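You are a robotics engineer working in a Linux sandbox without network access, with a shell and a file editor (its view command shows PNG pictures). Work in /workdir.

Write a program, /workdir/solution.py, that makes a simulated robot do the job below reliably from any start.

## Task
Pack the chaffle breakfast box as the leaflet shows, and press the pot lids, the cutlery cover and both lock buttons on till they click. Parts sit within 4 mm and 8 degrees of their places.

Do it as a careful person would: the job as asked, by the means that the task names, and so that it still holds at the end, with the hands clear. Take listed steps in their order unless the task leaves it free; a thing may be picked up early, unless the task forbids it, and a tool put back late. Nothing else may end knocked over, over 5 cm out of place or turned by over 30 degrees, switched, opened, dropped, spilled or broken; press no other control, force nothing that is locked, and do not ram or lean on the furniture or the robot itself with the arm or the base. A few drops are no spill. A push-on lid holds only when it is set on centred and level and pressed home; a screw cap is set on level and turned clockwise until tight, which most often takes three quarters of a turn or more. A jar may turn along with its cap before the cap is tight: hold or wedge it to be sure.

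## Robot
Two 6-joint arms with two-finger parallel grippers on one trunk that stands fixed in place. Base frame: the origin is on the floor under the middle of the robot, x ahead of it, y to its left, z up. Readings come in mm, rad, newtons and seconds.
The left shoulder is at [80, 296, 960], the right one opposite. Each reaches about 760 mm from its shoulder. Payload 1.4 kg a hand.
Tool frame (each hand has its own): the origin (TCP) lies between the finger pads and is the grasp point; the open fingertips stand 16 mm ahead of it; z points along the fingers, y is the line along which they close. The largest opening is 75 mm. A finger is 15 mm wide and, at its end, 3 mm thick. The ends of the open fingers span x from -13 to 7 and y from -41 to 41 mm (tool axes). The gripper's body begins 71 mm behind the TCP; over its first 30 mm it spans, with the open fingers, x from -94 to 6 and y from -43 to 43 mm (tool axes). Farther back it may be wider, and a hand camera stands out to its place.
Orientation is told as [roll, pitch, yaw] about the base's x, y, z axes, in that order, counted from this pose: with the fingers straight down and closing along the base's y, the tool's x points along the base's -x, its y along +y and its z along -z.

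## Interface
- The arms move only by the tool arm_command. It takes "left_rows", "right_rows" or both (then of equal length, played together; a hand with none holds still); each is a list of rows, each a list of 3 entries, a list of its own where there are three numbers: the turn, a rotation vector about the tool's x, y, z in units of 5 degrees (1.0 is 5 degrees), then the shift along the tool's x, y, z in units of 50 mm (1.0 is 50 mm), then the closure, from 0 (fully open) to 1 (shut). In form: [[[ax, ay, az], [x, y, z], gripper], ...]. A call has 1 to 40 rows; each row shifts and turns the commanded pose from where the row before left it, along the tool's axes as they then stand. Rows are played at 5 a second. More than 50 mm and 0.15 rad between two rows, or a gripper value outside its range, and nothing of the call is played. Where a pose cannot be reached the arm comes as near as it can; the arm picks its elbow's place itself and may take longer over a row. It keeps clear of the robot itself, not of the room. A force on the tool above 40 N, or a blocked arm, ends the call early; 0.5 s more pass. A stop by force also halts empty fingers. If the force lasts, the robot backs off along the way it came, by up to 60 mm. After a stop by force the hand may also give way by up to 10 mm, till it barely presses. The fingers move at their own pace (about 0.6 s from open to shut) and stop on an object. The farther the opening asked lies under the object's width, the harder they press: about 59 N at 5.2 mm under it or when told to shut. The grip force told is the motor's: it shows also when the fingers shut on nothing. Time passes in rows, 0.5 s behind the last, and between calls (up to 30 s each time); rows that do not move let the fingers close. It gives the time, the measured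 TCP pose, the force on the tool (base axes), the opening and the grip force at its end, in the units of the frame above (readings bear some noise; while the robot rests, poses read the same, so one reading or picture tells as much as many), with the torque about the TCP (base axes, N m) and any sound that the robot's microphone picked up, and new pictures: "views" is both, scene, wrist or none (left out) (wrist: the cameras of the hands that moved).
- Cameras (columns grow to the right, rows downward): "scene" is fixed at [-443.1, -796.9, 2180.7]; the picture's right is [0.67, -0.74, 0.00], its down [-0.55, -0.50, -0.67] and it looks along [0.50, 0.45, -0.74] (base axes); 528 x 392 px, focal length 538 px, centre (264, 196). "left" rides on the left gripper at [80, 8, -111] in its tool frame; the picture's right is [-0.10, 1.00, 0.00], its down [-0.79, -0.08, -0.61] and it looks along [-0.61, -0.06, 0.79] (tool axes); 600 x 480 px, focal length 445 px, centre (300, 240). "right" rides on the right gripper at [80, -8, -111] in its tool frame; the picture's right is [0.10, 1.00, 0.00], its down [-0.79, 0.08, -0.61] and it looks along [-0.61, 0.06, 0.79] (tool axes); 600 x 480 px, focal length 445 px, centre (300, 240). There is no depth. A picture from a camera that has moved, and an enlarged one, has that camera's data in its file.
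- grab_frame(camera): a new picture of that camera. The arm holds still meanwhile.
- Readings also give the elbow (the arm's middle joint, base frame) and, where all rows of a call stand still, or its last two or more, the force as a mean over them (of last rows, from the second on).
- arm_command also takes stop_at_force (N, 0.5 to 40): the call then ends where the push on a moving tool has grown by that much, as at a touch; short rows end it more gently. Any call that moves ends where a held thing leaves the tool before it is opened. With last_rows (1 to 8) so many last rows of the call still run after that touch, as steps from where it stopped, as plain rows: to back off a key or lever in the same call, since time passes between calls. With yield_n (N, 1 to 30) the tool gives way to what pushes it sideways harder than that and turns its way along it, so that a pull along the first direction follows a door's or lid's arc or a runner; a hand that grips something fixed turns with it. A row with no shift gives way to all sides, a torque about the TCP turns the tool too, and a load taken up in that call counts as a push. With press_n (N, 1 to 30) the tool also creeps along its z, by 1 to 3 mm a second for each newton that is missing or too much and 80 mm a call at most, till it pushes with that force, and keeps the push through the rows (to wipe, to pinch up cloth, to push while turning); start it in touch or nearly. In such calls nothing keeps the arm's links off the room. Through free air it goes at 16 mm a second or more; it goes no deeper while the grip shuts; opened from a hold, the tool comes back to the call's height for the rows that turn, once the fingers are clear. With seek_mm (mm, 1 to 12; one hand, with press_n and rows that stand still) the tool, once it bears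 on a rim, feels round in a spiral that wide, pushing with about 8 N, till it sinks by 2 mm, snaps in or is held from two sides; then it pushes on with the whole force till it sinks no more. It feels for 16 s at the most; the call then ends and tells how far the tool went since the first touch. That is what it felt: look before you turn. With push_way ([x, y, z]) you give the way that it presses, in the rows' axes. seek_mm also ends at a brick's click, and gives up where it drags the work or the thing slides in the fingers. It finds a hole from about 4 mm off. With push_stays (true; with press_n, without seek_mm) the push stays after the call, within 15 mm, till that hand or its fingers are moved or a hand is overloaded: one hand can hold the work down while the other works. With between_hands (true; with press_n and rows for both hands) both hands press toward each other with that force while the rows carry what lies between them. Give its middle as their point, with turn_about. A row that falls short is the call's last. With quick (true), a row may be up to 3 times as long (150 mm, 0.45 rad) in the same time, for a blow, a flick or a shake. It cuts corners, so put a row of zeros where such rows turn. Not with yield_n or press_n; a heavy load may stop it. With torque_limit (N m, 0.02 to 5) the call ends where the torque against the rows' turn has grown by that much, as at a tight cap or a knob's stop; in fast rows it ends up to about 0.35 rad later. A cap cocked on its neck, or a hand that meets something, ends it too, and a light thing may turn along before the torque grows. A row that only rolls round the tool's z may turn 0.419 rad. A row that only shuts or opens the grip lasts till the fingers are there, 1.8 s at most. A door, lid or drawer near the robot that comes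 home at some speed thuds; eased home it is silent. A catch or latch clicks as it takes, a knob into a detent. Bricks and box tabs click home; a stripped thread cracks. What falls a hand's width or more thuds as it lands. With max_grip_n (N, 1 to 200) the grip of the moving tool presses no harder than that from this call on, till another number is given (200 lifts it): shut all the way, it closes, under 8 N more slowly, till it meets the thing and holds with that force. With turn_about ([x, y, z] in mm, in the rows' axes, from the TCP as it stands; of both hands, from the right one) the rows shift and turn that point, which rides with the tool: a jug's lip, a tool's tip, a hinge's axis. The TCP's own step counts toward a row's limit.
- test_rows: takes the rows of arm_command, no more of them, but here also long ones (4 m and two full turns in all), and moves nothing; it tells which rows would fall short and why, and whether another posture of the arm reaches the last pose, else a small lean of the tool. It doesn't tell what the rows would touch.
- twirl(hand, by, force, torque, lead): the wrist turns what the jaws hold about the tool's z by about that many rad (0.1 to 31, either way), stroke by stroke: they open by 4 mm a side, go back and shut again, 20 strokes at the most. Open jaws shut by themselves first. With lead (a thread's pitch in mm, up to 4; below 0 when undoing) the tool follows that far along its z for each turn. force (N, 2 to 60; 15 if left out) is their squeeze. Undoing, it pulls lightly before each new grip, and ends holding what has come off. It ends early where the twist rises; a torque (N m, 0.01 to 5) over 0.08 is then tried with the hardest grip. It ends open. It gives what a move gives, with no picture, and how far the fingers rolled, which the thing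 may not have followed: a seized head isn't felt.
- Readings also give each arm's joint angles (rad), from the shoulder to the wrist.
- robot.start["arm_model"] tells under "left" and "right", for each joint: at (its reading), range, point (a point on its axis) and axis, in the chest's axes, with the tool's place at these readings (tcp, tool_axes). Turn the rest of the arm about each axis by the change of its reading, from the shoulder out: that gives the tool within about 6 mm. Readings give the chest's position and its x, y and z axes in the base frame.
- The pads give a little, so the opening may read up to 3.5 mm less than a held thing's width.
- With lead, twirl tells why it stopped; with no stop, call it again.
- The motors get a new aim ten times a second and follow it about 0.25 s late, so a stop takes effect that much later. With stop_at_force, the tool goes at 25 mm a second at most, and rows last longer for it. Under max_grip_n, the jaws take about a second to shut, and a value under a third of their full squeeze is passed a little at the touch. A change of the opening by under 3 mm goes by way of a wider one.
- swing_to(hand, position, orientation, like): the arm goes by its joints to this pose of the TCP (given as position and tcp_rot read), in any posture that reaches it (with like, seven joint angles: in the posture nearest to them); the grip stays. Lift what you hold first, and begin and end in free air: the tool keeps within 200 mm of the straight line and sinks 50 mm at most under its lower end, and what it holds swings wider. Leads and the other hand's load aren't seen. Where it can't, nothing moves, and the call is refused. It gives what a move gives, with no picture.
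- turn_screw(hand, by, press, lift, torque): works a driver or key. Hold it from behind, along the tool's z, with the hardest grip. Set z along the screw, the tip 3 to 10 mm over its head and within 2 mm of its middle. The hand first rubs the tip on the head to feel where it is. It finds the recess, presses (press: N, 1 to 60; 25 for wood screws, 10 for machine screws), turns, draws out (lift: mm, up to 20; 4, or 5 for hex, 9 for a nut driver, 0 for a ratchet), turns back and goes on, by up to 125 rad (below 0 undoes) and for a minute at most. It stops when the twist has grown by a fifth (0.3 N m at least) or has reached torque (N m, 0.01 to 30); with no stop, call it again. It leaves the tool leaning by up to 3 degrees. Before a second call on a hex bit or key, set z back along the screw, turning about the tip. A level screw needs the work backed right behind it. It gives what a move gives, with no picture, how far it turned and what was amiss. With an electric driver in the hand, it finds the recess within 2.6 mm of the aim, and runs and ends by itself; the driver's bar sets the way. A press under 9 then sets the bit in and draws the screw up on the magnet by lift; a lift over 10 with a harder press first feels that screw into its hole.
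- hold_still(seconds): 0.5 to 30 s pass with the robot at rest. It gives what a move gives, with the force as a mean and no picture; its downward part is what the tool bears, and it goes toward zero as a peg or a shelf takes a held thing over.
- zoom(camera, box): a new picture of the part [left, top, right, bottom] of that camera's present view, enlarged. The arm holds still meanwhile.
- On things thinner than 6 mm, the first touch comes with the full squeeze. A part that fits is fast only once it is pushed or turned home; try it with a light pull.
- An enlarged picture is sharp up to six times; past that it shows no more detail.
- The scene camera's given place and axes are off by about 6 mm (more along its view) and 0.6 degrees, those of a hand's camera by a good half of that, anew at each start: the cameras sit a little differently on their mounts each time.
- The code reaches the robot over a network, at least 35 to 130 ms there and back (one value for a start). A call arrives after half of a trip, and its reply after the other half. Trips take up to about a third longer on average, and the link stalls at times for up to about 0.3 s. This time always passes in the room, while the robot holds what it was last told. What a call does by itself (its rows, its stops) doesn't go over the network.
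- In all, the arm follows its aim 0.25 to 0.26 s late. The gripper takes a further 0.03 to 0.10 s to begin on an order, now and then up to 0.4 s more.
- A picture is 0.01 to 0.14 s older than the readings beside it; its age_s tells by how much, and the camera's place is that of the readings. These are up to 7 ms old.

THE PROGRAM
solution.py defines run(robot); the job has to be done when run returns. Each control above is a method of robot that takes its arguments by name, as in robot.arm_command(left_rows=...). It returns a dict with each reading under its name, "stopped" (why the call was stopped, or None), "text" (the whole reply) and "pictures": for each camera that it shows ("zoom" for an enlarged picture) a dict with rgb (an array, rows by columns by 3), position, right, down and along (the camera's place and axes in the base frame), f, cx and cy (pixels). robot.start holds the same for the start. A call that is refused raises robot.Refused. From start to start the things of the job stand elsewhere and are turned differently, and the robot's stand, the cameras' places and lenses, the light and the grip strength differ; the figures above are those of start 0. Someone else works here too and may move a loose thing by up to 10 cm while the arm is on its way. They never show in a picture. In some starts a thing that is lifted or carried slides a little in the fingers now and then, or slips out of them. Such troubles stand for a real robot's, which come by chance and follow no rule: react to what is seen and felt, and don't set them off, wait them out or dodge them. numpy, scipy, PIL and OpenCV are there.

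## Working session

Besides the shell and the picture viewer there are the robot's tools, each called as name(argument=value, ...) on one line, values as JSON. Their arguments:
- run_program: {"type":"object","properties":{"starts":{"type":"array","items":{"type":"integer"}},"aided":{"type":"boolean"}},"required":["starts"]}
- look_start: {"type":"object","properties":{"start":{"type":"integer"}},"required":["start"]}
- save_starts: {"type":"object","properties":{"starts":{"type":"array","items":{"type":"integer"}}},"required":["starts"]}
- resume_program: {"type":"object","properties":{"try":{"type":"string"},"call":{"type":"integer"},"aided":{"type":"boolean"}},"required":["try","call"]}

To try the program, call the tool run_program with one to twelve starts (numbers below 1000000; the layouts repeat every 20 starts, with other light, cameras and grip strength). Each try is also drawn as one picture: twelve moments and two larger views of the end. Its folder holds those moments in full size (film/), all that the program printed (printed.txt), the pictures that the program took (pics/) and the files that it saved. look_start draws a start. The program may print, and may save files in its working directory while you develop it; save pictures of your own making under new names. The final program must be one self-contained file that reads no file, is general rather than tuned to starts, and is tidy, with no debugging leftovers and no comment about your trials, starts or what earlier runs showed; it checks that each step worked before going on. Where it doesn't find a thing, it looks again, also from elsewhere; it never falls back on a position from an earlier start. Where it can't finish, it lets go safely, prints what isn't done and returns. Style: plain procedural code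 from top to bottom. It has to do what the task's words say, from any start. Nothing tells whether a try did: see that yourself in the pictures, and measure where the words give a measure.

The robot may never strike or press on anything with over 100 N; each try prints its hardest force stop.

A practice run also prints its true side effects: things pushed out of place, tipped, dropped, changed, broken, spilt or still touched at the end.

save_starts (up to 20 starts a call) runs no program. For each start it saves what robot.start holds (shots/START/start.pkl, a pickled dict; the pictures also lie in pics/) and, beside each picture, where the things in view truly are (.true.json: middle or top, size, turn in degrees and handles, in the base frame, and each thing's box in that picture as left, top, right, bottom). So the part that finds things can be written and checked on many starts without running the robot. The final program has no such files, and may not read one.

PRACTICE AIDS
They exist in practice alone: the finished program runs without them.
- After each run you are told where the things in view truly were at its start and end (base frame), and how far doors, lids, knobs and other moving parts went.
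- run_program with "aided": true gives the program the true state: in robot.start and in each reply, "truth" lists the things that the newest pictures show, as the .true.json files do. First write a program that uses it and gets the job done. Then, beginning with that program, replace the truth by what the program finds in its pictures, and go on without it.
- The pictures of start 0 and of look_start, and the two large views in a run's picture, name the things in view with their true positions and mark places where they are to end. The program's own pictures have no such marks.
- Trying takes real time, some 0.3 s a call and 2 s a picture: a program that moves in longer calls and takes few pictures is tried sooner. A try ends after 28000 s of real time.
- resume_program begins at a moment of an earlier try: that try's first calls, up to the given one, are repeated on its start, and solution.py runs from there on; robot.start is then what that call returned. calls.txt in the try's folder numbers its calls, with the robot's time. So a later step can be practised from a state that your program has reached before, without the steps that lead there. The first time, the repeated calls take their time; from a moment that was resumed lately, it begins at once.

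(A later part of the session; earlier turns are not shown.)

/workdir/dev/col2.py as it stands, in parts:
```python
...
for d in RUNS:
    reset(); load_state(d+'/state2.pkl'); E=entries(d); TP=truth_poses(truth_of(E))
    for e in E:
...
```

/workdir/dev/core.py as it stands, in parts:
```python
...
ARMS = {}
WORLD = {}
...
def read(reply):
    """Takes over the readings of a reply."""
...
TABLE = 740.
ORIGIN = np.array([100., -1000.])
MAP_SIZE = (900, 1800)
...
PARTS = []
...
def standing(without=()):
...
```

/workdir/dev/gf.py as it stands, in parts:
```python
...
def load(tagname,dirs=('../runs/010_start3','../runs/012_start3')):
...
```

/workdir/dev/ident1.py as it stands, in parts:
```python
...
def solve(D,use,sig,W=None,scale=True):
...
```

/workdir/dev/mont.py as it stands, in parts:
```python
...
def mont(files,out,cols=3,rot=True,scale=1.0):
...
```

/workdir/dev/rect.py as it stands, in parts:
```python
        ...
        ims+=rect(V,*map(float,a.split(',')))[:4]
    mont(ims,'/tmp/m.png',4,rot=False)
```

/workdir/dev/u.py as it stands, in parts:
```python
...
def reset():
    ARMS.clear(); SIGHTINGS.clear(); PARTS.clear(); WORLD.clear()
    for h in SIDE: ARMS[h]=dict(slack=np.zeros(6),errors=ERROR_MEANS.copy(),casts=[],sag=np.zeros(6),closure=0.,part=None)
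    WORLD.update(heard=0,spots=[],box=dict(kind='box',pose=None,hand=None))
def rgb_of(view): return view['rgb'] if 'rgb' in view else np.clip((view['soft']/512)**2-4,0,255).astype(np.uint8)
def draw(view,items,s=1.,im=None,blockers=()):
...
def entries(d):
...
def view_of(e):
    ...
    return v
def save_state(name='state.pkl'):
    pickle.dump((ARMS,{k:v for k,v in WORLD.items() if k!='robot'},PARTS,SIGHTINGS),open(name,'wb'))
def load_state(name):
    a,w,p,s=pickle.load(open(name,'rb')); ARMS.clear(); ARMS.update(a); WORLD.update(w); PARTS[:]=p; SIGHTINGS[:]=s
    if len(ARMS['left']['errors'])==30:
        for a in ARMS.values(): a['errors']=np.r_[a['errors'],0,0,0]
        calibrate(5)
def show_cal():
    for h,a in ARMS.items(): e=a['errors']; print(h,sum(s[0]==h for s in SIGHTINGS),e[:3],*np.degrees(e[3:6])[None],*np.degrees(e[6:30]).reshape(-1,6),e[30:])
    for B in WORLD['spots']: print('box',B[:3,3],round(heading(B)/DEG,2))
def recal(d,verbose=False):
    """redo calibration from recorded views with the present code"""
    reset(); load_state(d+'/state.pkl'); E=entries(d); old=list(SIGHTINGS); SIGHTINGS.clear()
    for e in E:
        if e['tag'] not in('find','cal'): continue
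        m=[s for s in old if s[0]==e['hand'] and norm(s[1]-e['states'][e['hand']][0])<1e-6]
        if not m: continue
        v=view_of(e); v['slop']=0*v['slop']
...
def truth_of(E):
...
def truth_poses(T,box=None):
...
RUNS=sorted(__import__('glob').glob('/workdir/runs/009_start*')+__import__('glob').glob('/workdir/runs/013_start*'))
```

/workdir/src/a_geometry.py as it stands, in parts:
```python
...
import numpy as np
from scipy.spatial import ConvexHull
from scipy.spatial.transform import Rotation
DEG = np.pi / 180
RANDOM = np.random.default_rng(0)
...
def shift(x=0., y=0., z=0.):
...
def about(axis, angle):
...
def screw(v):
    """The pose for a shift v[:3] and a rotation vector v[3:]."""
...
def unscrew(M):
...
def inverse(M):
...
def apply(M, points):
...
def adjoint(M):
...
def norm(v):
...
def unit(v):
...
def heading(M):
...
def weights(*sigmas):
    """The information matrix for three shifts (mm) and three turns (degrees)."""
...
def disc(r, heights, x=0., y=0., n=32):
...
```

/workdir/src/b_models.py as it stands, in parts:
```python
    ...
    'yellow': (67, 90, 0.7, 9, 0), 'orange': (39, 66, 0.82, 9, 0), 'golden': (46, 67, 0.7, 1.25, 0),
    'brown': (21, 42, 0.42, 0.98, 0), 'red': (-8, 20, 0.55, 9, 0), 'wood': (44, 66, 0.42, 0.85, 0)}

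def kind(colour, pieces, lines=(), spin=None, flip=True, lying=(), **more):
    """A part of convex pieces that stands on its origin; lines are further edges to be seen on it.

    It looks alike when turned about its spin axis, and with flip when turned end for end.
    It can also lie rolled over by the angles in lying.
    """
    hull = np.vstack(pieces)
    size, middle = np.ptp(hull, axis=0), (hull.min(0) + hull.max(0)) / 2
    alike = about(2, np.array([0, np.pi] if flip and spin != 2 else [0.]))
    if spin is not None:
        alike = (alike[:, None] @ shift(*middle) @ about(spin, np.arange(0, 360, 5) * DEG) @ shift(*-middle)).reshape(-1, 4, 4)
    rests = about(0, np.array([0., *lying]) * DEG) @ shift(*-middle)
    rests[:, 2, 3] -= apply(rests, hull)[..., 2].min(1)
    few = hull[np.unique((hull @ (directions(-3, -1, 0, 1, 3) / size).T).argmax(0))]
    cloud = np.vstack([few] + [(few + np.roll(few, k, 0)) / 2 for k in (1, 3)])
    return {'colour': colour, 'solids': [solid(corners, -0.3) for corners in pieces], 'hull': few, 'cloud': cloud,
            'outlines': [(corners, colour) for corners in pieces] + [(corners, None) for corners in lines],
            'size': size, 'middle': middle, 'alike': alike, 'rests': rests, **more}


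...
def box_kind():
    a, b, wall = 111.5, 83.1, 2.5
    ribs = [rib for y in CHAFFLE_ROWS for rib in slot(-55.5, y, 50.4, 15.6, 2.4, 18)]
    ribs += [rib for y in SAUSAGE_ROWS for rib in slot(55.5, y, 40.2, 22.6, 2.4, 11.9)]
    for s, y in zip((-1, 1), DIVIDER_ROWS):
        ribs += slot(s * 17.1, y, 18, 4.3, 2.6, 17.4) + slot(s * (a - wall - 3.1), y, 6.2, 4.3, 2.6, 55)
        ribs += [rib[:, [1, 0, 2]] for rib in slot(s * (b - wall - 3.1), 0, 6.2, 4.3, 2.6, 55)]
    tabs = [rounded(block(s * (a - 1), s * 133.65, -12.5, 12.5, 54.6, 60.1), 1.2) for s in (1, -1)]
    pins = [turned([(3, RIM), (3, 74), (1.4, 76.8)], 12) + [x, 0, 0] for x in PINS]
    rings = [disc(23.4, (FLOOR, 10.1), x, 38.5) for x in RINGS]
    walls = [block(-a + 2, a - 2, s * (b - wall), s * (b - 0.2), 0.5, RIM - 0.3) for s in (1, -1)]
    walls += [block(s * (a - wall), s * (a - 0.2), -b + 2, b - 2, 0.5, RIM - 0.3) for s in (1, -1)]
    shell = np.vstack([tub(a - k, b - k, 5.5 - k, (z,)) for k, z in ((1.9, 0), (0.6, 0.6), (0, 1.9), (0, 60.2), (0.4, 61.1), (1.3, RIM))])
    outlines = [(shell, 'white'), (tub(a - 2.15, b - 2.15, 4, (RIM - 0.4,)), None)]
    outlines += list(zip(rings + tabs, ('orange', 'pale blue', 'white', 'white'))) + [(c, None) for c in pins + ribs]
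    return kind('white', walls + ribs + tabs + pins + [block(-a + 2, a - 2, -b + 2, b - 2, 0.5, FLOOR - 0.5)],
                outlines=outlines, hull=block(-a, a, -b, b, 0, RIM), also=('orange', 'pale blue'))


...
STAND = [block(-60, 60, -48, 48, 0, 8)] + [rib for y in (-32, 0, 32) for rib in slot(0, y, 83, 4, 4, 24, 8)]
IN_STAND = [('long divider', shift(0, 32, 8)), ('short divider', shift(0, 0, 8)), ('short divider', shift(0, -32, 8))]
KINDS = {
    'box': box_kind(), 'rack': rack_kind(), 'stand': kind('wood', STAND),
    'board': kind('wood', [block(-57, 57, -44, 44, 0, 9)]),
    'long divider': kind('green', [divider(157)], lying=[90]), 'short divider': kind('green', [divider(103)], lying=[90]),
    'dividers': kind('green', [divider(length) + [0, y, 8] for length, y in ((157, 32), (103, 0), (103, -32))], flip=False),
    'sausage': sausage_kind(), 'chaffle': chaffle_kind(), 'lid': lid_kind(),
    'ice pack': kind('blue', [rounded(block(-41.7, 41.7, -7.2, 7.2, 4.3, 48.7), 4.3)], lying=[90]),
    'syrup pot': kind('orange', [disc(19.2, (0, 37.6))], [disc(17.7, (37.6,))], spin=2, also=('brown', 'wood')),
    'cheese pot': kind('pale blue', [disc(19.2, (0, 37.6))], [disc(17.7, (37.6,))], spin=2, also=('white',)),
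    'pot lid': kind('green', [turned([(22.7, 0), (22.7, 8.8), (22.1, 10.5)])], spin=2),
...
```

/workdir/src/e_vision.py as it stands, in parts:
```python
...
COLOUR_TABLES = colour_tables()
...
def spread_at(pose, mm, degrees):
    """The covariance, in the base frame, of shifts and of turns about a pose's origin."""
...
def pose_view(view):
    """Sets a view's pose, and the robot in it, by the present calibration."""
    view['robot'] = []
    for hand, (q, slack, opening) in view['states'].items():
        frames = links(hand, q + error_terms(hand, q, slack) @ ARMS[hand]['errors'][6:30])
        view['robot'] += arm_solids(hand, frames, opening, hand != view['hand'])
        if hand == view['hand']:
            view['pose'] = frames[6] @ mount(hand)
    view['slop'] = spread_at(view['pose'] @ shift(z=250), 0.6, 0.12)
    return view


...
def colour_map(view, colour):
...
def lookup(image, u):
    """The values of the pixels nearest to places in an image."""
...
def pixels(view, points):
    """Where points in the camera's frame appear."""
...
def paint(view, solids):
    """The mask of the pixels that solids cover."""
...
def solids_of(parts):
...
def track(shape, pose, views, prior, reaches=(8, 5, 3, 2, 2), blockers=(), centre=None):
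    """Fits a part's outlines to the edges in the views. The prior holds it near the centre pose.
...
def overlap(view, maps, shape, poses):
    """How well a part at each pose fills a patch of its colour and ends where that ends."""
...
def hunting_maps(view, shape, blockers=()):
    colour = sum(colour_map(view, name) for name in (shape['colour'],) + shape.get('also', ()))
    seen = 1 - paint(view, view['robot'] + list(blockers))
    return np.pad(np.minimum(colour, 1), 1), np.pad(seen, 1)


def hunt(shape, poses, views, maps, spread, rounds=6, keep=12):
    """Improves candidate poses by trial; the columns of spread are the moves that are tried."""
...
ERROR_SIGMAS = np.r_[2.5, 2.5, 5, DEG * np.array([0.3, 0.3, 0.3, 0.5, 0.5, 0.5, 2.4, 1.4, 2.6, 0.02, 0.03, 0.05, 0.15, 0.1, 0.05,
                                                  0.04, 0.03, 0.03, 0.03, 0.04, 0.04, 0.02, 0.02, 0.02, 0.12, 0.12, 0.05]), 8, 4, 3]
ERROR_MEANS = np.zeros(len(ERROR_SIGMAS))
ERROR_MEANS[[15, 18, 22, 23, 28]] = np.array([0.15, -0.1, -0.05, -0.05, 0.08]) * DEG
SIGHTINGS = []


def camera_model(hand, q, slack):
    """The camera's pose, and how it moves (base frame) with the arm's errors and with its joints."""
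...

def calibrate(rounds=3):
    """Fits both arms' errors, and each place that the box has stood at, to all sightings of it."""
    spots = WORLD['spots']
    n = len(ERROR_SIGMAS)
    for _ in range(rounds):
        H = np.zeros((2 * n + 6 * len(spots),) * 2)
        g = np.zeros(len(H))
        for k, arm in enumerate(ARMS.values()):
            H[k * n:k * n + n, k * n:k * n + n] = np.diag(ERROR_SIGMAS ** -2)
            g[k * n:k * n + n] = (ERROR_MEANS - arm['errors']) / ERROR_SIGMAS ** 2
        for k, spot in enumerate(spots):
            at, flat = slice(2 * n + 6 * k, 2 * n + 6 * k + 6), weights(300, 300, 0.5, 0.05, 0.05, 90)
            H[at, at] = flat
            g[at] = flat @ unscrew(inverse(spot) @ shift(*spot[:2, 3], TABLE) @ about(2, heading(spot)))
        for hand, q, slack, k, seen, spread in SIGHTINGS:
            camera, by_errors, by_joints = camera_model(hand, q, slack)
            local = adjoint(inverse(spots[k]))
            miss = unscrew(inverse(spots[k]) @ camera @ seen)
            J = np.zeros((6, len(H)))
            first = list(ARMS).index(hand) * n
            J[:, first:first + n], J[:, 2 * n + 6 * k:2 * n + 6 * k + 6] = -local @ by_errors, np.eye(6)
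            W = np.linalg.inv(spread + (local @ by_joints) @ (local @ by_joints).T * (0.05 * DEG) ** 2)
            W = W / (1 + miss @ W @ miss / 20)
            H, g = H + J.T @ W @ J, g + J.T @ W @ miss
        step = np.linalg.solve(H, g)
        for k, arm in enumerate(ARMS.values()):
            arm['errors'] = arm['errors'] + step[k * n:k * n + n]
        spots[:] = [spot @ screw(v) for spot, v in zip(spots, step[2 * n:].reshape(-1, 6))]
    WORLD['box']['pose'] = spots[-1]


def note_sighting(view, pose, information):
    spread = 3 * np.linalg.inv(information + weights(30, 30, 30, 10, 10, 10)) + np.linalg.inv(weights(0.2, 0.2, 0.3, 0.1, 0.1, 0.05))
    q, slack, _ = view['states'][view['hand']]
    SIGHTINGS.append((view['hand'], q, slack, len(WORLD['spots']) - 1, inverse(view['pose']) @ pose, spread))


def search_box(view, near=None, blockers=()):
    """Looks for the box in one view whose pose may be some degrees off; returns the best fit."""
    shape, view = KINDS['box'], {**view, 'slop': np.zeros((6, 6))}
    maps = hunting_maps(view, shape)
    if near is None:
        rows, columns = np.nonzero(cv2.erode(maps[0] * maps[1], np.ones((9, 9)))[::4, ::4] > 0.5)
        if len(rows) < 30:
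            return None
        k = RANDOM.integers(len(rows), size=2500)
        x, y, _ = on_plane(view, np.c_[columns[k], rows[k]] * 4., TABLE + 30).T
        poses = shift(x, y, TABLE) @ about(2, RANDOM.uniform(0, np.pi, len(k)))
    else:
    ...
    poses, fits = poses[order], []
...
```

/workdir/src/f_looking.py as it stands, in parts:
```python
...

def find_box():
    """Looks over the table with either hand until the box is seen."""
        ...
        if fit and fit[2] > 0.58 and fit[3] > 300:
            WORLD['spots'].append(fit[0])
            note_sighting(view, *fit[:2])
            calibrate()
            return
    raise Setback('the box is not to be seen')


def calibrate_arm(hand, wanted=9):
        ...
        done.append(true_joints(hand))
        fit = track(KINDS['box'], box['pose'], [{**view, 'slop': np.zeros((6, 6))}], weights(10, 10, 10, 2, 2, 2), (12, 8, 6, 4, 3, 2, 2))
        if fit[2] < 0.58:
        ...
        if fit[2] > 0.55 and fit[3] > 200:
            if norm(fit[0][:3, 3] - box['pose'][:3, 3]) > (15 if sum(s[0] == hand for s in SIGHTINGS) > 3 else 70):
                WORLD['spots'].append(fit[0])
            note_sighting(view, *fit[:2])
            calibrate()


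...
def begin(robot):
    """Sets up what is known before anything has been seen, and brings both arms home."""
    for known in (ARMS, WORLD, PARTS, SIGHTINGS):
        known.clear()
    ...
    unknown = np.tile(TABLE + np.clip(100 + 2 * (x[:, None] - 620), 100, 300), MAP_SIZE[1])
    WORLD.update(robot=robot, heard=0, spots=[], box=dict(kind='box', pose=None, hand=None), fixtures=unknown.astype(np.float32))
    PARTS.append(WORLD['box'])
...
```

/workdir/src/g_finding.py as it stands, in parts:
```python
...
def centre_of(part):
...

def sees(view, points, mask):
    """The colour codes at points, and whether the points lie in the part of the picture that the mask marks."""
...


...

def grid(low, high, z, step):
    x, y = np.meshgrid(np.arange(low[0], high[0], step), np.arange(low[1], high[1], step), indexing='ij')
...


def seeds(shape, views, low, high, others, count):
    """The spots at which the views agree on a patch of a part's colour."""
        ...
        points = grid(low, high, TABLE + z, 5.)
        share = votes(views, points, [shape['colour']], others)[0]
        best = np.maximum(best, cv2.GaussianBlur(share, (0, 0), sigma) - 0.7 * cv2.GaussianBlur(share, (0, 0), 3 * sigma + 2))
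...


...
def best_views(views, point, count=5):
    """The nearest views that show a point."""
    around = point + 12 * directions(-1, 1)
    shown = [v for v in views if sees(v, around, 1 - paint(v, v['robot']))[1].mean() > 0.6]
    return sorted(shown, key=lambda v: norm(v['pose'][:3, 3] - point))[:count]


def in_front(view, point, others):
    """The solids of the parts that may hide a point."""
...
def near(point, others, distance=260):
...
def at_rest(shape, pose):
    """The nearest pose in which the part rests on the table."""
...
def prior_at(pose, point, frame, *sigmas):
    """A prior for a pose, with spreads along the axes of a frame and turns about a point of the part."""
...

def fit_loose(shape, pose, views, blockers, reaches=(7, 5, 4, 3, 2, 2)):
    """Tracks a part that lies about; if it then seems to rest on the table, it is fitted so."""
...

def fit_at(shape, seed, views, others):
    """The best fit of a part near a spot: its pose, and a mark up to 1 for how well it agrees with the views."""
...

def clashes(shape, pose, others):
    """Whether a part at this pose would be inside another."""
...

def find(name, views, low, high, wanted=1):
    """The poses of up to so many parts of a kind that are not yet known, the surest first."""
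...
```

```bash
cd /workdir && python3 - <<'EOF'
s=open('src/b_models.py').read()
s=s.replace("""'wood': (44, 66, 0.42, 0.85, 0)}""","""'wood': (44, 66, 0.42, 0.85, 0),
    'warm': (5, 66, 0.2, 9, 0), 'pale': (-360, 720, 0.075, 0.36, 4.3)}""")
s=s.replace("kind('orange', [disc(19.2, (0, 37.6))], [disc(17.7, (37.6,))], spin=2, also=('brown', 'wood'))","kind('warm', [disc(19.2, (0, 37.6))], [disc(17.7, (37.6,))], spin=2, sign='orange')")
s=s.replace("kind('pale blue', [disc(19.2, (0, 37.6))], [disc(17.7, (37.6,))], spin=2, also=('white',))","kind('pale', [disc(19.2, (0, 37.6))], [disc(17.7, (37.6,))], spin=2, sign='pale blue')")
s=s.replace(", also=('orange', 'pale blue'))",")")
s=s.replace("return {'colour': colour, 'solids'","return {'colour': colour, 'sign': colour, 'solids'")
open('src/b_models.py','w').write(s)
s=open('src/e_vision.py').read()
s=s.replace("""    colour = sum(colour_map(view, name) for name in (shape['colour'],) + shape.get('also', ()))
    seen = 1 - paint(view, view['robot'] + list(blockers))
    return np.pad(np.minimum(colour, 1), 1), np.pad(seen, 1)
""","""    return np.pad(colour_map(view, shape['colour']), 1), view['free'] * np.pad(1 - paint(view, blockers), 1)
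""")
s=s.replace("""    view['slop'] = spread_at(view['pose'] @ shift(z=250), 0.6, 0.12)
""","""    view['slop'] = spread_at(view['pose'] @ shift(z=150), 0.7, 0.15)
    view['free'] = np.pad(1 - paint(view, view['robot']), 1)
""")
a=s.index("def calibrate(");b=s.index("def search_box")
s=s[:a]+'''def calibrate(rounds=3):
    """Fits both arms' errors, and the poses of things that stand flat on the table, to all sightings of them."""
    n = len(ERROR_SIGMAS)
    for _ in range(rounds):
        H = np.zeros((2 * n + 6 * len(SPOTS),) * 2)
        g = np.zeros(len(H))
        for k, arm in enumerate(ARMS.values()):
            H[k * n:k * n + n, k * n:k * n + n] = np.diag(ERROR_SIGMAS ** -2)
            g[k * n:k * n + n] = (ERROR_MEANS - arm['errors']) / ERROR_SIGMAS ** 2
        for k, spot in enumerate(SPOTS):
            at, flat = slice(2 * n + 6 * k, 2 * n + 6 * k + 6), weights(300, 300, 0.3, 0.05, 0.05, 90)
            H[at, at] = flat
            g[at] = flat @ unscrew(inverse(spot) @ shift(*spot[:2, 3], TABLE) @ about(2, heading(spot)))
        for hand, q, slack, things in SIGHTINGS:
            camera, by_errors, by_joints = camera_model(hand, q, slack)
            first, J = list(ARMS).index(hand) * n, np.zeros((6 * len(things), len(H)))
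            misses, spreads, local = [], [], np.vstack([adjoint(inverse(SPOTS[k])) for k, _, _ in things])
            J[:, first:first + n] = -local @ by_errors
            for i, (k, seen, spread) in enumerate(things):
                J[6 * i:6 * i + 6, 2 * n + 6 * k:2 * n + 6 * k + 6] = np.eye(6)
                misses.append(unscrew(inverse(SPOTS[k]) @ camera @ seen))
                loose = local[6 * i:6 * i + 6] @ by_joints * JOINT_NOISE
                spreads.append((spread + loose @ loose.T) * (misses[-1] @ np.linalg.solve(spread + loose @ loose.T, misses[-1]) / 20) + spread)
            loose = local @ by_joints * JOINT_NOISE
            WJ = np.linalg.solve(block_diag(*spreads) + loose @ loose.T, J)
            H, g = H + J.T @ WJ, g + WJ.T @ np.concatenate(misses)
        step = np.linalg.solve(H, g)
        for k, arm in enumerate(ARMS.values()):
            arm['errors'] = arm['errors'] + step[k * n:k * n + n]
        SPOTS[:] = [spot @ screw(v) for spot, v in zip(SPOTS, step[2 * n:].reshape(-1, 6))]


def note_sightings(view, fits):
    """Keeps for the calibration what single fits in a view gave, by the number of the thing's spot."""
    floor = np.linalg.inv(weights(0.3, 0.3, 0.3, 0.1, 0.1, 0.05))
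    things = [(k, inverse(view['pose']) @ pose, 3 * np.linalg.inv(information + weights(30, 30, 30, 10, 10, 10)) + floor)
              for k, (pose, information, *_) in fits.items()]
    if things:
        SIGHTINGS.append((view['hand'], *view['states'][view['hand']][:2], things))


def alone(view):
    """The view as a frame of its own, without the doubt about its pose."""
    return [{**view, 'slop': np.zeros((6, 6))}]


'''+s[b:]
s=s.replace("SIGHTINGS = []\n","JOINT_NOISE = 0.05 * DEG\nSIGHTINGS = []\nSPOTS = []\n")
s=s.replace("shape, view = KINDS['box'], {**view, 'slop': np.zeros((6, 6))}","shape, view = KINDS['box'], alone(view)[0]")
open('src/e_vision.py','w').write(s)
s=open('src/a_geometry.py').read()
s=s.replace("from scipy.spatial import","from scipy.linalg import block_diag\nfrom scipy.spatial import")
open('src/a_geometry.py','w').write(s)
s=open('src/f_looking.py').read()
s=s.replace("[{**view, 'slop': np.zeros((6, 6))}]","alone(view)")
s=s.replace("""            WORLD['spots'].append(fit[0])
            note_sighting(view, *fit[:2])
            calibrate()
            return
""","""            return note_box(view, fit, True)
""")
s=s.replace("""            if norm(fit[0][:3, 3] - box['pose'][:3, 3]) > (15 if sum(s[0] == hand for s in SIGHTINGS) > 3 else 70):
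                WORLD['spots'].append(fit[0])
            note_sighting(view, *fit[:2])
            calibrate()
""","""            note_box(view, fit, norm(fit[0][:3, 3] - box['pose'][:3, 3]) > (15 if sum(s[0] == hand for s in SIGHTINGS) > 3 else 70))
""")
s=s.replace("def find_box():",'''def note_box(view, fit, elsewhere):
    if elsewhere:
        SPOTS.append(fit[0])
    note_sightings(view, {len(SPOTS) - 1: fit})
    calibrate()
    WORLD['box']['pose'] = SPOTS[-1]


def find_box():''')
s=s.replace("(ARMS, WORLD, PARTS, SIGHTINGS)","(ARMS, WORLD, PARTS, SIGHTINGS, SPOTS)").replace("heard=0, spots=[], ","heard=0, ")
open('src/f_looking.py','w').write(s)

s=open('src/g_finding.py').read()
a=s.index("def sees(");b=s.index("def grid(")
s=s[:a]+'''def sees(view, points):
    """The colour codes at points, and whether the points lie in the free part of the picture."""
    X = apply(inverse(view['pose']), points)
    u = pixels(view, X)
    return lookup(view['codes'], u), lookup(view['free'], u + 1) * (X[..., 2] > 50) * (X[..., 2] < 750)


def votes(views, points, colour):
    """The share of the views that show the colour at each point."""
    share, count = np.zeros(points.shape[:-1], np.float32), 0.3
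    for view in views:
        codes, seen = sees(view, points)
        share, count = share + seen * COLOUR_TABLES[colour][codes], count + seen
    return share / count


'''+s[b:]
s=s.replace("def seeds(shape, views, low, high, others, count):","def seeds(shape, views, low, high, count):").replace("votes(views, points, [shape['colour']], others)[0]","votes(views, points, shape['sign']).astype(np.float32)")
s=s.replace("sees(v, around, 1 - paint(v, v['robot']))","sees(v, around)")
a=s.index("def fit_at(");b=s.index("def clashes(")
s=s[:a]+'''def fit_at(shape, seed, views, others, flat):
    """The best fit of a part near a spot: its pose, and a mark up to 1 for how well it agrees with the views."""
    views, others = best_views(views, seed), near(seed, others)
    if not views:
        return None, 0.
    maps = [hunting_maps(view, shape, in_front(view, seed, others)) for view in views]
    n, size = 500 if shape['size'][0] > 50 else 100, shape['size'][0]
    x, y = seed[:2, None] + RANDOM.normal(size=(2, n)) * (4 + 0.09 * size)
    lift = RANDOM.uniform(-12, 10, n).clip(0) * (not flat)
    poses = shift(x, y, TABLE + lift) @ about(2, RANDOM.uniform(0, 2 * np.pi, n)) @ RANDOM.choice(shape['rests'][:1 if flat else 9], n)
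    spread = adjoint(shift(*shape['middle'])) * [2 + 0.04 * size, 3, 2.5, 0.07, 0.05, 0.1]
    poses, scores = hunt(shape, poses, views, maps, spread[:, [0, 1, 5]] if flat else spread, rounds=5, keep=8 if size > 50 else 3)
    if scores[0] < 0.12 * len(views):
        return None, 0.
    tries = [poses[0]] + ([poses[0] @ about(2, np.pi)] if len(shape['alike']) == 1 else [])
    fits = [(fit_flat if flat else fit_loose)(shape, pose, views, solids_of(others)) for pose in tries]
    pose, _, support, count = max(fits, key=lambda fit: fit[2])
    filled = sum(overlap(view, m, shape, pose[None])[0] for view, m in zip(views, maps)) / (len(views) + 0.3)
    return pose, (support * count / (count + 10) + filled / 0.7) / 2


'''+s[b:]
a=s.index("def fit_loose(");b=s.index("def fit_at(")
s=s[:a]+'''def fit_flat(shape, pose, views, blockers, reaches=(8, 6, 4, 3, 2, 2)):
    return track(shape, pose, views, prior_at(pose, shape['middle'], np.eye(4), 8, 8, 0.3, 0.2, 0.2, 8), reaches, blockers)


def fit_loose(shape, pose, views, blockers):
    """Tracks a part that lies about; if it then seems to rest on the table, it is fitted so."""
    fit = track(shape, pose, views, prior_at(pose, shape['middle'], np.eye(4), 8, 8, 4, 5, 5, 8), (7, 5, 4, 3, 2, 2), blockers)
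    rest, pose = at_rest(shape, fit[0])
    if abs(apply(pose, shape['hull']) - apply(rest, shape['hull']))[:, 2].max() < 5.5:
        flat = fit_flat(shape, rest, views, blockers, (4, 3, 2, 2))
        if flat[2] > fit[2] - 0.1:
            return flat
    return (pose, *fit[1:])


'''+s[b:]
a=s.index("def find(")
s=s[:a]+'''def find(name, views, low, high, wanted=1, flat=False):
    """The poses of up to so many parts of a kind that are not yet known, the surest first."""
    shape, others, fits, found = KINDS[name], standing(), [], []
    for seed in seeds(shape, views, low, high, wanted + 5):
        sure = [part for part, mark in fits if mark > 0.68]
        if len(sure) < wanted and all(norm(centre_of(part) - seed) > 0.3 * shape['size'][0] for part in sure):
            pose, mark = fit_at(shape, seed, views, others + sure, flat)
            if mark > 0.45 and not clashes(shape, pose, others + sure):
                fits.append((dict(kind=name, pose=pose), mark))
    WORLD['marks'] = [round(float(m), 2) for p, m in fits]
    for part, mark in sorted(fits, key=lambda fit: -fit[1]):
        if len(found) < wanted and not clashes(shape, part['pose'], found):
            found.append(part)
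    return [part['pose'] for part in found]


def recalibrate(views, things):
    """Adds the sightings of things that stand flat on the table to the calibration."""
    first = len(SPOTS)
    SPOTS.extend(thing['pose'] for thing in things)
    for view in views:
        fits = {}
        for k, thing in enumerate(things):
            if sees(view, apply(thing['pose'], KINDS[thing['kind']]['hull']))[1].mean() > 0.45:
                others = [p for p in near(centre_of(thing), standing([thing]), 200)]
                fit = track(KINDS[thing['kind']], thing['pose'], alone(view), weights(3, 3, 3, 0.6, 0.6, 1.5), (7, 4, 3, 2), solids_of(others))
                if fit[2] > 0.6 and fit[3] > 20:
                    fits[first + k] = fit
        note_sightings(view, fits)
    calibrate(5)
    for thing, pose in zip(things, SPOTS[first:]):
        thing['pose'] = pose
    for view in views:
        pose_view(view)


def map_table(views):
    """Marks how far the table reaches."""
    bare = votes(views, grid(ORIGIN + 2, ORIGIN + MAP_SIZE, TABLE, 4.), 'table') > 0.45
    _, labels, stats, _ = cv2.connectedComponentsWithStats(cv2.morphologyEx(bare.astype(np.uint8), cv2.MORPH_OPEN, np.ones((5, 5))))
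    bare = (labels == 1 + stats[1:, 4].argmax()).astype(np.uint8)
    table = cv2.fillConvexPoly(np.zeros_like(bare), cv2.convexHull(cv2.findNonZero(bare)), 1)
    WORLD['table'] = cv2.resize(table, MAP_SIZE[::-1], interpolation=cv2.INTER_NEAREST)
'''
open('src/g_finding.py','w').write(s)

s=open('dev/u.py').read()
s=s.replace("ARMS.clear(); SIGHTINGS.clear();","SPOTS.clear(); ARMS.clear(); SIGHTINGS.clear();").replace("heard=0,spots=[],","heard=0,")
a=s.index("def save_state");b=s.index("NAMES=")
s=s[:a]+'''def save_state(name='state.pkl'):
    pickle.dump((ARMS,{k:v for k,v in WORLD.items() if k!='robot'},PARTS,SIGHTINGS,SPOTS),open(name,'wb'))
def load_state(name):
    a,w,p,s,*sp=pickle.load(open(name,'rb')); ARMS.clear(); ARMS.update(a); WORLD.update(w); PARTS[:]=p; SIGHTINGS[:]=s
    if sp: SPOTS[:]=sp[0]
    else: SPOTS[:]=WORLD.pop('spots'); SIGHTINGS[:]=[(h,q,sl,[(k,seen,spread)]) for h,q,sl,k,seen,spread in s]
def show_cal():
    for h,a in ARMS.items(): e=a['errors']; print(h,sum(s[0]==h for s in SIGHTINGS),e[:3],*np.degrees(e[3:6])[None],*np.degrees(e[6:30]).reshape(-1,6),e[30:])
def residuals():
    R=[]
    for hand,q,slack,things in SIGHTINGS:
        C=camera_model(hand,q,slack)[0]
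        for k,seen,spread in things:
            m=inverse(seen)@inverse(C)@SPOTS[k]; a=seen[:3,3]; b=(inverse(C)@SPOTS[k])[:3,3]
            R.append(np.r_[norm(np.cross(unit(a),b)),unscrew(m)@np.linalg.solve(spread,unscrew(m)),k])
    return np.array(R)
'''+s[b:]
open('dev/u.py','w').write(s)
EOF
cd dev && python3 build.py && cat > d1.py <<'EOF'
from u import *
import sys
FLAT=[('dividers',1),('lid',1),('ice pack',1),('rack',1),('cover',1),('board',1),('cheese pot',1),('syrup pot',1),('fork',1),('spoon',1),('pot lid',2),('button',2)]
def report(names):
    TP=truth_poses(truth_of(E)); out=[]
    for p in PARTS:
        if p['kind'] in names:
            k,M=('short divider',p['pose']@shift(z=8)) if p['kind']=='dividers' else (p['kind'],p['pose']); c=apply(M,[KINDS[k]['middle']])[0]
            T=[apply(Q,[KINDS[k]['middle']])[0]-c for kk,Q,_ in TP if kk==k]
            if T and norm(min(T,key=norm))<60: out.append(k[:7]+str(min(T,key=norm).round(1)))
    print('   ',' '.join(out))
for d in [r for r in RUNS if len(sys.argv)<2 or r.split('start')[1] in sys.argv[1:]]:
    reset(); load_state(d+'/state2.pkl'); E=entries(d); PARTS[:]=[WORLD['box']]
    V=[view_of(e) for e in E if e['tag']=='survey']; t0=time.time()
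    map_table(V); y=WORLD['box']['pose'][1,3]; msg=''
    def search(L,flat):
        global msg
        for name,n in L:
            P=find(name,V,(230,y-560),(860,y+640),n,flat); msg+=' %s%s%s'%(name[:7],WORLD['marks'],'' if len(P)==n else 'MISSING')
            PARTS.extend(dict(kind=name,pose=p,hand=None) for p in P)
    search(FLAT,True); t1=time.time()
    recalibrate(V,list(PARTS)); t2=time.time(); R=residuals()
    search([('chaffle',4),('sausage',2)],False)
    print(d[-8:],'t %.0f %.0f %.0f'%(t1-t0,t2-t1,time.time()-t2),len(R),'lateral',np.percentile(R[:,0],[50,90,98]),msg); report(KINDS)
    save_state(d+'/state3.pkl')
    if len(sys.argv)==2: mont([draw(v,[(KINDS[p['kind']],p['pose']) for p in PARTS]) for v in V][:12],'/tmp/m.png',4,scale=0.8)
EOF
python3 d1.py 0 5 3 9
```

```text
9_start3 t 8 2 3 62 lateral [0.62 1.24 1.76]  divider[0.74] lid[0.73] ice pac[0.7] rack[0.63, 0.67] cover[0.87] board[0.73] cheese [0.56, 0.56, 0.47] syrup p[0.84] fork[0.76] spoon[0.65, 0.65] pot lid[0.86, 0.78] button[0.71, 0.71] chaffle[0.7, 0.74, 0.79, 0.61] sausage[0.79, 0.78]
    box[-0.  -0.  -0.8] short d[0.1 0.2 0.2] lid[ 1.5  2.3 -0.2] ice pac[-0.4 -0.6 -0.5] cheese [ 1.4 -0.   0.4] syrup p[1.4 0.  0.2] fork[ 1.6  2.4 -0.5] spoon[ 2.3  1.9 -0.5] pot lid[ 1.1  0.  -0.1] chaffle[-1.5 -1.4  3. ] chaffle[ 1.5 -1.4 -0.2] chaffle[ 0.9 -2.3 -0.2] chaffle[-0.7 -2.5 -0.2] sausage[-0.4 -1.2  0.2] sausage[ 0.4 -1.9  0.2]
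9_start9 t 12 2 3 66 lateral [0.85 1.47 2.  ]  divider[0.59, 0.48, 0.57] lid[0.78] ice pac[0.83] rack[0.77] cover[0.79] board[0.55, 0.52] cheese [0.54, 0.53, 0.54, 0.54] syrup p[0.84] fork[0.69] spoon[0.6] pot lid[0.82, 0.86] button[0.76, 0.78] chaffle[0.7, 0.75, 0.77, 0.75] sausage[0.81, 0.86]
    box[-0.  -0.  -0.8] short d[-0.6 -0.6  0.2] lid[-0.6  3.9 -0.3] ice pac[-1.2 -1.6 -0.5] cheese [-0.  -3.1  0.2] syrup p[-0.1 -0.5  0.2] fork[ 1.6  3.  -0.5] spoon[ 2.3  4.9 -0.6] pot lid[ 0.1 -1.4 -0.2] chaffle[-2.2 -1.   4.9] chaffle[ 0.4 -1.9 -0.2] chaffle[ 0.3 -1.4 -0.3] chaffle[-2.9  2.6  7. ] sausage[-1.  -0.8  3.7] sausage[-1.5 -2.3  0.1]
3_start0 t 10 2 3 71 lateral [0.98 1.93 2.32]  divider[0.68, 0.74] lid[0.83] ice pac[0.84] rack[0.63, 0.7] cover[0.83] board[0.81] cheese [0.59, 0.56, 0.59, 0.53, 0.61] syrup p[0.72] fork[0.47, 0.58] spoon[0.64, 0.64] pot lid[0.82, 0.83] button[0.72, 0.81] chaffle[0.73, 0.48, 0.77, 0.79, 0.73] sausage[0.81, 0.82]
    box[-0.  -0.  -0.7] short d[-0.4 -1.4  0.2] lid[0.9 1.1 0.3] ice pac[-0.5 -0.5 -0.5] cheese [ 1.5 -0.2  0.3] syrup p[2.1 0.9 0.2] fork[ 1.6  2.2 -0.5] spoon[ 1.7  2.9 -0.5] pot lid[ 1.4 -1.1 -0.1] chaffle[-0.5  0.1  3.1] chaffle[-0.2 -1.2 -0.1] chaffle[ 0.6 -1.6 -0.2] chaffle[-0.2 -1.2 -0.3] sausage[ 0.1 -2.7  0.1] sausage[ 0.3 -0.3  0.1]
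3_start5 t 10 2 3 74 lateral [0.86 1.76 2.49]  divider[0.64, 0.66] lid[0.74] ice pac[0.72] rack[0.69] cover[0.8] board[0.75] cheese [0.6, 0.6, 0.58] syrup p[0.83] fork[0.46, 0.72] spoon[0.49] pot lid[0.85, 0.83] button[0.78, 0.78] chaffle[0.75, 0.71, 0.75, 0.69] sausage[0.74, 0.67, 0.84]
    box[-0.  -0.  -0.7] short d[-0.7 -0.7  0.2] lid[-0.1  2.5 -0.1] ice pac[-0.6 -1.6 -0.2] cover[0.6 2.3 0.5] cheese [ 2.1 -0.2  0.2] syrup p[1.4 0.  0.3] fork[ 0.4  1.9 -0.5] spoon[ 1.   2.5 -0.5] pot lid[ 1.2  0.  -0.2] pot lid[ 1.  -0.  -0.2] chaffle[ 0.8 -1.  -0.1] chaffle[-0.2 -0.9  2.5] chaffle[-0.2 -1.8 -0. ] chaffle[ 1.8 -1.1 -0.2] sausage[ 0.2 -1.5  0.1] sausage[ 2.1 -0.3  0.1]
```

```bash
cd /workdir/dev && python3 - <<'EOF'
from u import *
S={}
for d in RUNS:
    for t in truth_of(entries(d)):
        if not t.get('tilt'): S.setdefault(t['name'],set()).add(tuple(t['size']))
for k,v in S.items(): print(k,list(v)[:4])
EOF
cat t8.py | head -50
```

```text
sausage link [(92.0, 20.0, 19.0)]
breakfast box [(268.0, 166.0, 77.0)]
long divider [(157.0, 3.0, 54.0)]
short divider [(103.0, 3.0, 54.0)]
ice pack [(92.0, 24.0, 53.0)]
chaffle half [(93.0, 13.0, 46.0)]
syrup pot [(38.0, 38.0, 38.0)]
cream cheese pot [(38.0, 38.0, 38.0)]
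breakfast box lid [(268.0, 166.0, 17.0)]
travel fork [(142.0, 18.0, 9.0)]
travel spoon [(142.0, 18.0, 9.0)]
pot lid [(45.0, 45.0, 11.0)]
cutlery cover [(163.0, 57.0, 12.0)]
from u import *
import glob,sys
from lay import layout
def chain(hand,q,G,m):
    s=SIDE[hand]
    pre=[shift(60,300*s,960),shift(20),shift(z=264),shift(245,0,60),shift(z=-74),np.eye(4)]
    rot=[about(2,-s*q[0]),about(1,q[1]),about(1,q[2]-np.pi/2),about(1,q[3]-np.pi/2),about(0,s*(q[4]-np.pi/2)),about(2,s*q[5])]
    M=np.eye(4); F=[]
    for k in range(6):
        M=M@pre[k]@screw(G[k]); F.append(M); M=M@rot[k]
    T=M@shift(-44,0,-166.3)@about(1,np.pi)
    return F,T,T@nominal_mount(hand)@screw(m)
D=[]
for d in sorted(glob.glob('../runs/009_*')+glob.glob('../runs/013_*')):
    reset(); load_state(d+'/state.pkl'); s=int(d.split('start')[1]); tb=layout(s)[0]
    Bt=shift(*tb['centre'][:2],740)@about(2,tb['yaw']*DEG)
    for hand in SIDE: D.append((s,hand,Bt,[x for x in SIGHTINGS if x[0]==hand],ARMS[hand]['errors'].copy()))
# params: 36 G, 6 mount, 18 flex/slack/load, 6 box
def fit(d,sig,mean):
    s,hand,Bt,S,e=d; p=mean.copy()
    for it in range(4):
        H=np.diag(sig**-2); g=(mean-p)/sig**2; chi=0; ld=0; B=Bt@screw(p[60:]); R=[]
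        for _,q,slack,k,seen,spread in S:
            terms=error_terms(hand,q,slack)[:,6:]; qq=q+terms@p[42:60]
            F,T,C=chain(hand,qq,p[:36].reshape(6,6),p[36:42]); L=adjoint(inverse(B)); sc=joint_screws(hand,links(hand,qq))
            J=np.c_[-L@np.hstack([adjoint(f) for f in F]+[adjoint(C),sc@terms]),np.eye(6)]
            miss=unscrew(inverse(B)@C@seen); V=spread+(L@sc)@(L@sc).T*(0.04*DEG)**2; W=np.linalg.inv(V); c=miss@W@miss
            if it>1: W=W/(1+c/30)
            H+=J.T@W@J; g+=J.T@W@miss; chi+=30*np.log1p(c/30); R.append(miss)
        p=p+np.linalg.solve(H,g)
    ev=chi+(((p-mean)/sig)**2).sum()+np.linalg.slogdet(H*np.outer(sig,sig))[1]
    return p,np.diag(np.linalg.inv(H)),ev,chi,np.array(R)
if __name__=='__main__':
  U=np.r_[np.tile([1,1,1,DEG,DEG,DEG],7),np.full(18,DEG),1,1,1,DEG,DEG,DEG]
  sig=np.r_[np.tile([3,3,3,.5,.5,.5],6),3,3,5,.4,.4,.4,ERROR_SIGMAS[12:]/DEG,.3,.3,.2,.05,.05,.3]*U
  for i in(22,27,35): sig[i]=2*DEG
  mean=np.r_[np.zeros(42),ERROR_MEANS[12:],np.zeros(6)]
  for it in range(25):
    R=[fit(d,sig,mean) for d in D]; P=np.array([r[0] for r in R]); V=np.array([r[1] for r in R])
    new=np.sqrt((((P-mean)**2).sum(0)+1e-12*U**2)/np.maximum((1-V/sig**2).sum(0),1e-3))
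    sig[:60]=np.clip(new,1e-3*U,20*U)[:60]
    if it%6==0: print(it,sum(r[2] for r in R),sum(r[3] for r in R))
  print((sig/U).reshape(-1,6)); print('means');print((P.mean(0)/U).reshape(-1,6))
  big=np.nonzero((sig/U>np.r_[np.tile([1,1,1,.2,.2,.2],7),np.full(24,9)]))[0]; print(big)
  for d,r in zip(D,R): print('%2d'%d[0],d[1][0],(r[0]/U)[big].round(1))
  print(np.corrcoef(P[:,big].T).round(1))
```

```bash
cd /workdir/dev && python3 d1.py 17 1 2 4 6 7 8 10 2>&1 | cut -c1-420
```

```text
_start17 t 15 2 3 67 lateral [0.79 2.09 3.46]  divider[0.63, 0.57, 0.55] lid[0.8] ice pac[0.57, 0.61, 0.59, 0.57, 0.55] rack[0.66, 0.63, 0.48] cover[0.9] board[0.76] cheese [0.47, 0.47, 0.48, 0.47] syrup p[0.86] fork[0.46] spoon[0.64] pot lid[0.82, 0.7] button[0.79, 0.74] chaffle[0.77, 0.73, 0.76, 0.64, 0.61] sausage[0.84, 0.79]
    box[-0.   0.  -0.9] short d[ 2.7 -0.4  0.5] lid[ 1.   1.2 -0.2] ice pac[ 2.3 -1.1 -0.3] cheese [ 4.3 -0.2  0.2] syrup p[ 2.8 -1.5  0.1] fork[  5.4 -21.2  -0.5] spoon[ 2.2  1.2 -0.5] pot lid[ 2.3 -1.  -0.3] chaffle[ 3.6 -2.3 -0.1] chaffle[ 4.2 -0.6 -0.2] chaffle[-1.  -0.7  6.8] chaffle[-0.8 -0.9 -0.2] sausage[ 2.6 -0.6  0.1] sausage[ 3.  -1.6  0.2]
3_start1 t 11 2 4 65 lateral [0.78 1.59 2.07]  divider[0.72] lid[0.83] ice pac[0.77] rack[0.66, 0.66, 0.66] cover[0.59, 0.84] board[0.75] cheese [0.52, 0.5, 0.46, 0.5] syrup p[0.78] fork[0.47, 0.65] spoon[0.63, 0.63] pot lid[0.81, 0.7] button[0.73, 0.75] chaffle[0.68, 0.66, 0.7, 0.73, 0.62, 0.67] sausage[0.77, 0.79]
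    box[-0.  -0.  -0.8] short d[-1.1 -0.8  0.2] lid[1.6 1.2 0.1] ice pac[ 0.3  0.3 -0.5] cheese [1.4 0.1 0.3] syrup p[ 1.8 -2.5  0.2] fork[ 2.7  0.3 -0.5] spoon[ 2.8  0.8 -0.5] pot lid[ 2.3 -2.5 -0.3] chaffle[-4.9 -6.5  5.7] chaffle[-0.8 -2.4 -0.2] chaffle[ 0.7  0.4 -0.2] chaffle[-12.1   4.3  13.2] sausage[ 1.2 -2.   0.1] sausage[-3.  -1.7  0.1]
_start10 t 13 3 4 66 lateral [0.71 1.29 2.16]  divider[0.67, 0.45, 0.66, 0.53] lid[0.74] ice pac[0.77] rack[]MISSING cover[0.8] board[0.65, 0.62] cheese [0.58, 0.56, 0.56, 0.56] syrup p[0.68] fork[0.52, 0.5] spoon[0.65] pot lid[0.82, 0.78] button[0.79, 0.71] chaffle[0.7, 0.77, 0.62, 0.74, 0.64] sausage[0.77, 0.75]
    box[-0.  -0.  -0.6] short d[ 1.1 -1.5  0.2] lid[ 0.9  1.9 -0.2] ice pac[ 1.   0.  -0.5] cheese [ 2.6 -0.1  0.3] syrup p[1.  0.  0.2] fork[ 1.1 13.3 -0.5] spoon[ 1.8  2.6 -0.5] pot lid[ 2.   0.2 -0.2] pot lid[ 1.6  0.6 -0.2] chaffle[ 0.3 -2.5  2.2] chaffle[ 0.4 -1.9  4.2] chaffle[ 1.2 -0.8 -0.2] chaffle[-1.5 -4.7  4.2] sausage[ 0.5 -2.5  0.2] sausage[ 1.1 -2.2  0.1]
3_start2 t 13 2 3 70 lateral [0.76 1.43 1.85]  divider[0.65, 0.65, 0.61, 0.58] lid[0.78] ice pac[0.89] rack[0.71] cover[0.88] board[0.57, 0.57, 0.57, 0.59] cheese [0.68, 0.59, 0.68, 0.62, 0.68] syrup p[0.82] fork[0.61, 0.6] spoon[0.47] pot lid[0.86, 0.85] button[0.69, 0.71] chaffle[0.79, 0.79, 0.74, 0.78] sausage[0.8, 0.89]
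    box[-0.   0.  -0.9] short d[-1.3 -0.9  0.1] lid[ 0.2  3.1 -0. ] ice pac[-1.3 -0.9 -0.5] cheese [1.4 0.2 0.5] syrup p[0.8 0.3 0.3] fork[ 0.2  3.8 -0.5] spoon[ 0.5  1.3 -0.5] pot lid[ 1.4  1.3 -0.1] chaffle[-0.1 -1.3 -0.3] chaffle[ 1.  -1.3  0.3] chaffle[ 0.9 -1.4 -0.2] chaffle[ 0.8 -0.7 -0.1] sausage[ 0.5 -1.2  1.6] sausage[ 0.9 -1.2  0.2]
3_start4 t 14 2 3 69 lateral [0.83 1.52 2.47]  divider[0.66, 0.65] lid[0.81] ice pac[0.77] rack[0.64, 0.52, 0.56] cover[0.79] board[0.77] cheese [0.5, 0.51, 0.53, 0.47, 0.49] syrup p[0.86] fork[0.55, 0.51, 0.73] spoon[]MISSING pot lid[0.85, 0.84] button[0.64, 0.77, 0.65] chaffle[0.69, 0.73, 0.74, 0.71] sausage[0.84, 0.8]
    box[-0.  -0.  -0.9] short d[ 1.3 -1.5  0.4] lid[-1.1  1.4  0.2] ice pac[ 3.7 -2.4 -0.4] cheese [1.5 2.8 0.4] syrup p[ 1.9 -0.1  0.3] fork[-1.7  3.  -0.5] chaffle[1.5 1.4 4.9] chaffle[ 0.9 -0.7  3.4] chaffle[ 2.2 -2.2 -0.2] chaffle[ 2.8 -1.6 -0.1] sausage[ 1.7 -1.5  0.2] sausage[ 2.6 -0.9  0.2]
3_start6 t 11 2 4 60 lateral [0.87 1.87 2.18]  divider[0.64, 0.65, 0.69] lid[0.81] ice pac[0.68, 0.68] rack[0.49] cover[0.77] board[0.58, 0.59, 0.57, 0.52] cheese [0.6] syrup p[]MISSING fork[0.54, 0.76] spoon[]MISSING pot lid[0.71, 0.76] button[0.79, 0.69] chaffle[0.75, 0.7, 0.6]MISSING sausage[0.73, 0.69]
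    box[-0.   0.  -0.9] short d[ 1.2 -0.4  0.2] lid[-0.4  0.1  0.2] ice pac[ 0.9 -1.5 -0.5] cheese [ 2.7 -1.   0.2] fork[ 0.8  1.6 -0.6] pot lid[ 0.2  0.3 -0.2] chaffle[ 0.6 -0.5 -0.2] chaffle[ 6.4 -0.3 -5.4] chaffle[ 0.2 -0.7 -0.2] sausage[ 2.  -1.1  0.1] sausage[ 1.9 -1.5  0.2]
3_start7 t 9 2 2 71 lateral [0.66 1.27 1.69]  divider[0.69] lid[0.8] ice pac[0.91] rack[0.77] cover[0.82] board[0.65, 0.46, 0.65, 0.65] cheese [0.6, 0.63, 0.63, 0.6, 0.55] syrup p[0.74] fork[0.68, 0.68] spoon[0.58] pot lid[0.87, 0.9] button[0.76, 0.72] chaffle[0.77, 0.82, 0.76, 0.81] sausage[0.82, 0.86]
    box[-0.   0.  -0.7] short d[-0.8 -1.   0.1] lid[-0.8  2.4  0. ] ice pac[-0.5 -2.  -0.5] cheese [0.  0.6 0.3] syrup p[ 0.4 -0.5  0.3] fork[-0.6  2.9 -0.5] spoon[-0.3  2.9 -0.6] pot lid[ 0.9 -1.  -0.1] pot lid[-0.3  1.7 -0.2] chaffle[-0.8 -2.7  2.2] chaffle[ 1.  -2.3 -0.2] chaffle[-0.6 -2.6 -0.2] chaffle[ 0.7 -1.5 -0.1] sausage[-1.6 -2.7  0.1] sausage[ 0.4 -3.5  0.6]
3_start8 t 10 2 2 73 lateral [0.56 1.07 1.69]  divider[0.68] lid[0.79] ice pac[0.91] rack[]MISSING cover[0.85] board[0.68, 0.74] cheese [0.56, 0.57, 0.55, 0.53, 0.55] syrup p[0.87] fork[0.71] spoon[0.59, 0.59] pot lid[0.86, 0.89] button[0.79, 0.72] chaffle[0.8, 0.57, 0.75, 0.73] sausage[0.7, 0.83]
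    box[-0.   0.  -0.8] short d[-1.5 -1.6 -0. ] lid[0.2 1.5 0. ] ice pac[-1.4 -1.3 -0.5] cheese [ 1.9 -0.2  0.2] syrup p[ 0.1 -0.2  0.1] fork[ 1.3  1.3 -0.6] spoon[ 1.1  1.  -0.6] pot lid[ 0.9 -1.6 -0.1] chaffle[-2.5 -1.2 -0.2] chaffle[ 1.5 -2.1 -0.2] chaffle[-1.4 -2.9  1.6] chaffle[-3.9 -0.7  4.8] sausage[-1.1 -3.1  0.1] sausage[-0.4 -2.3  0.2]
```

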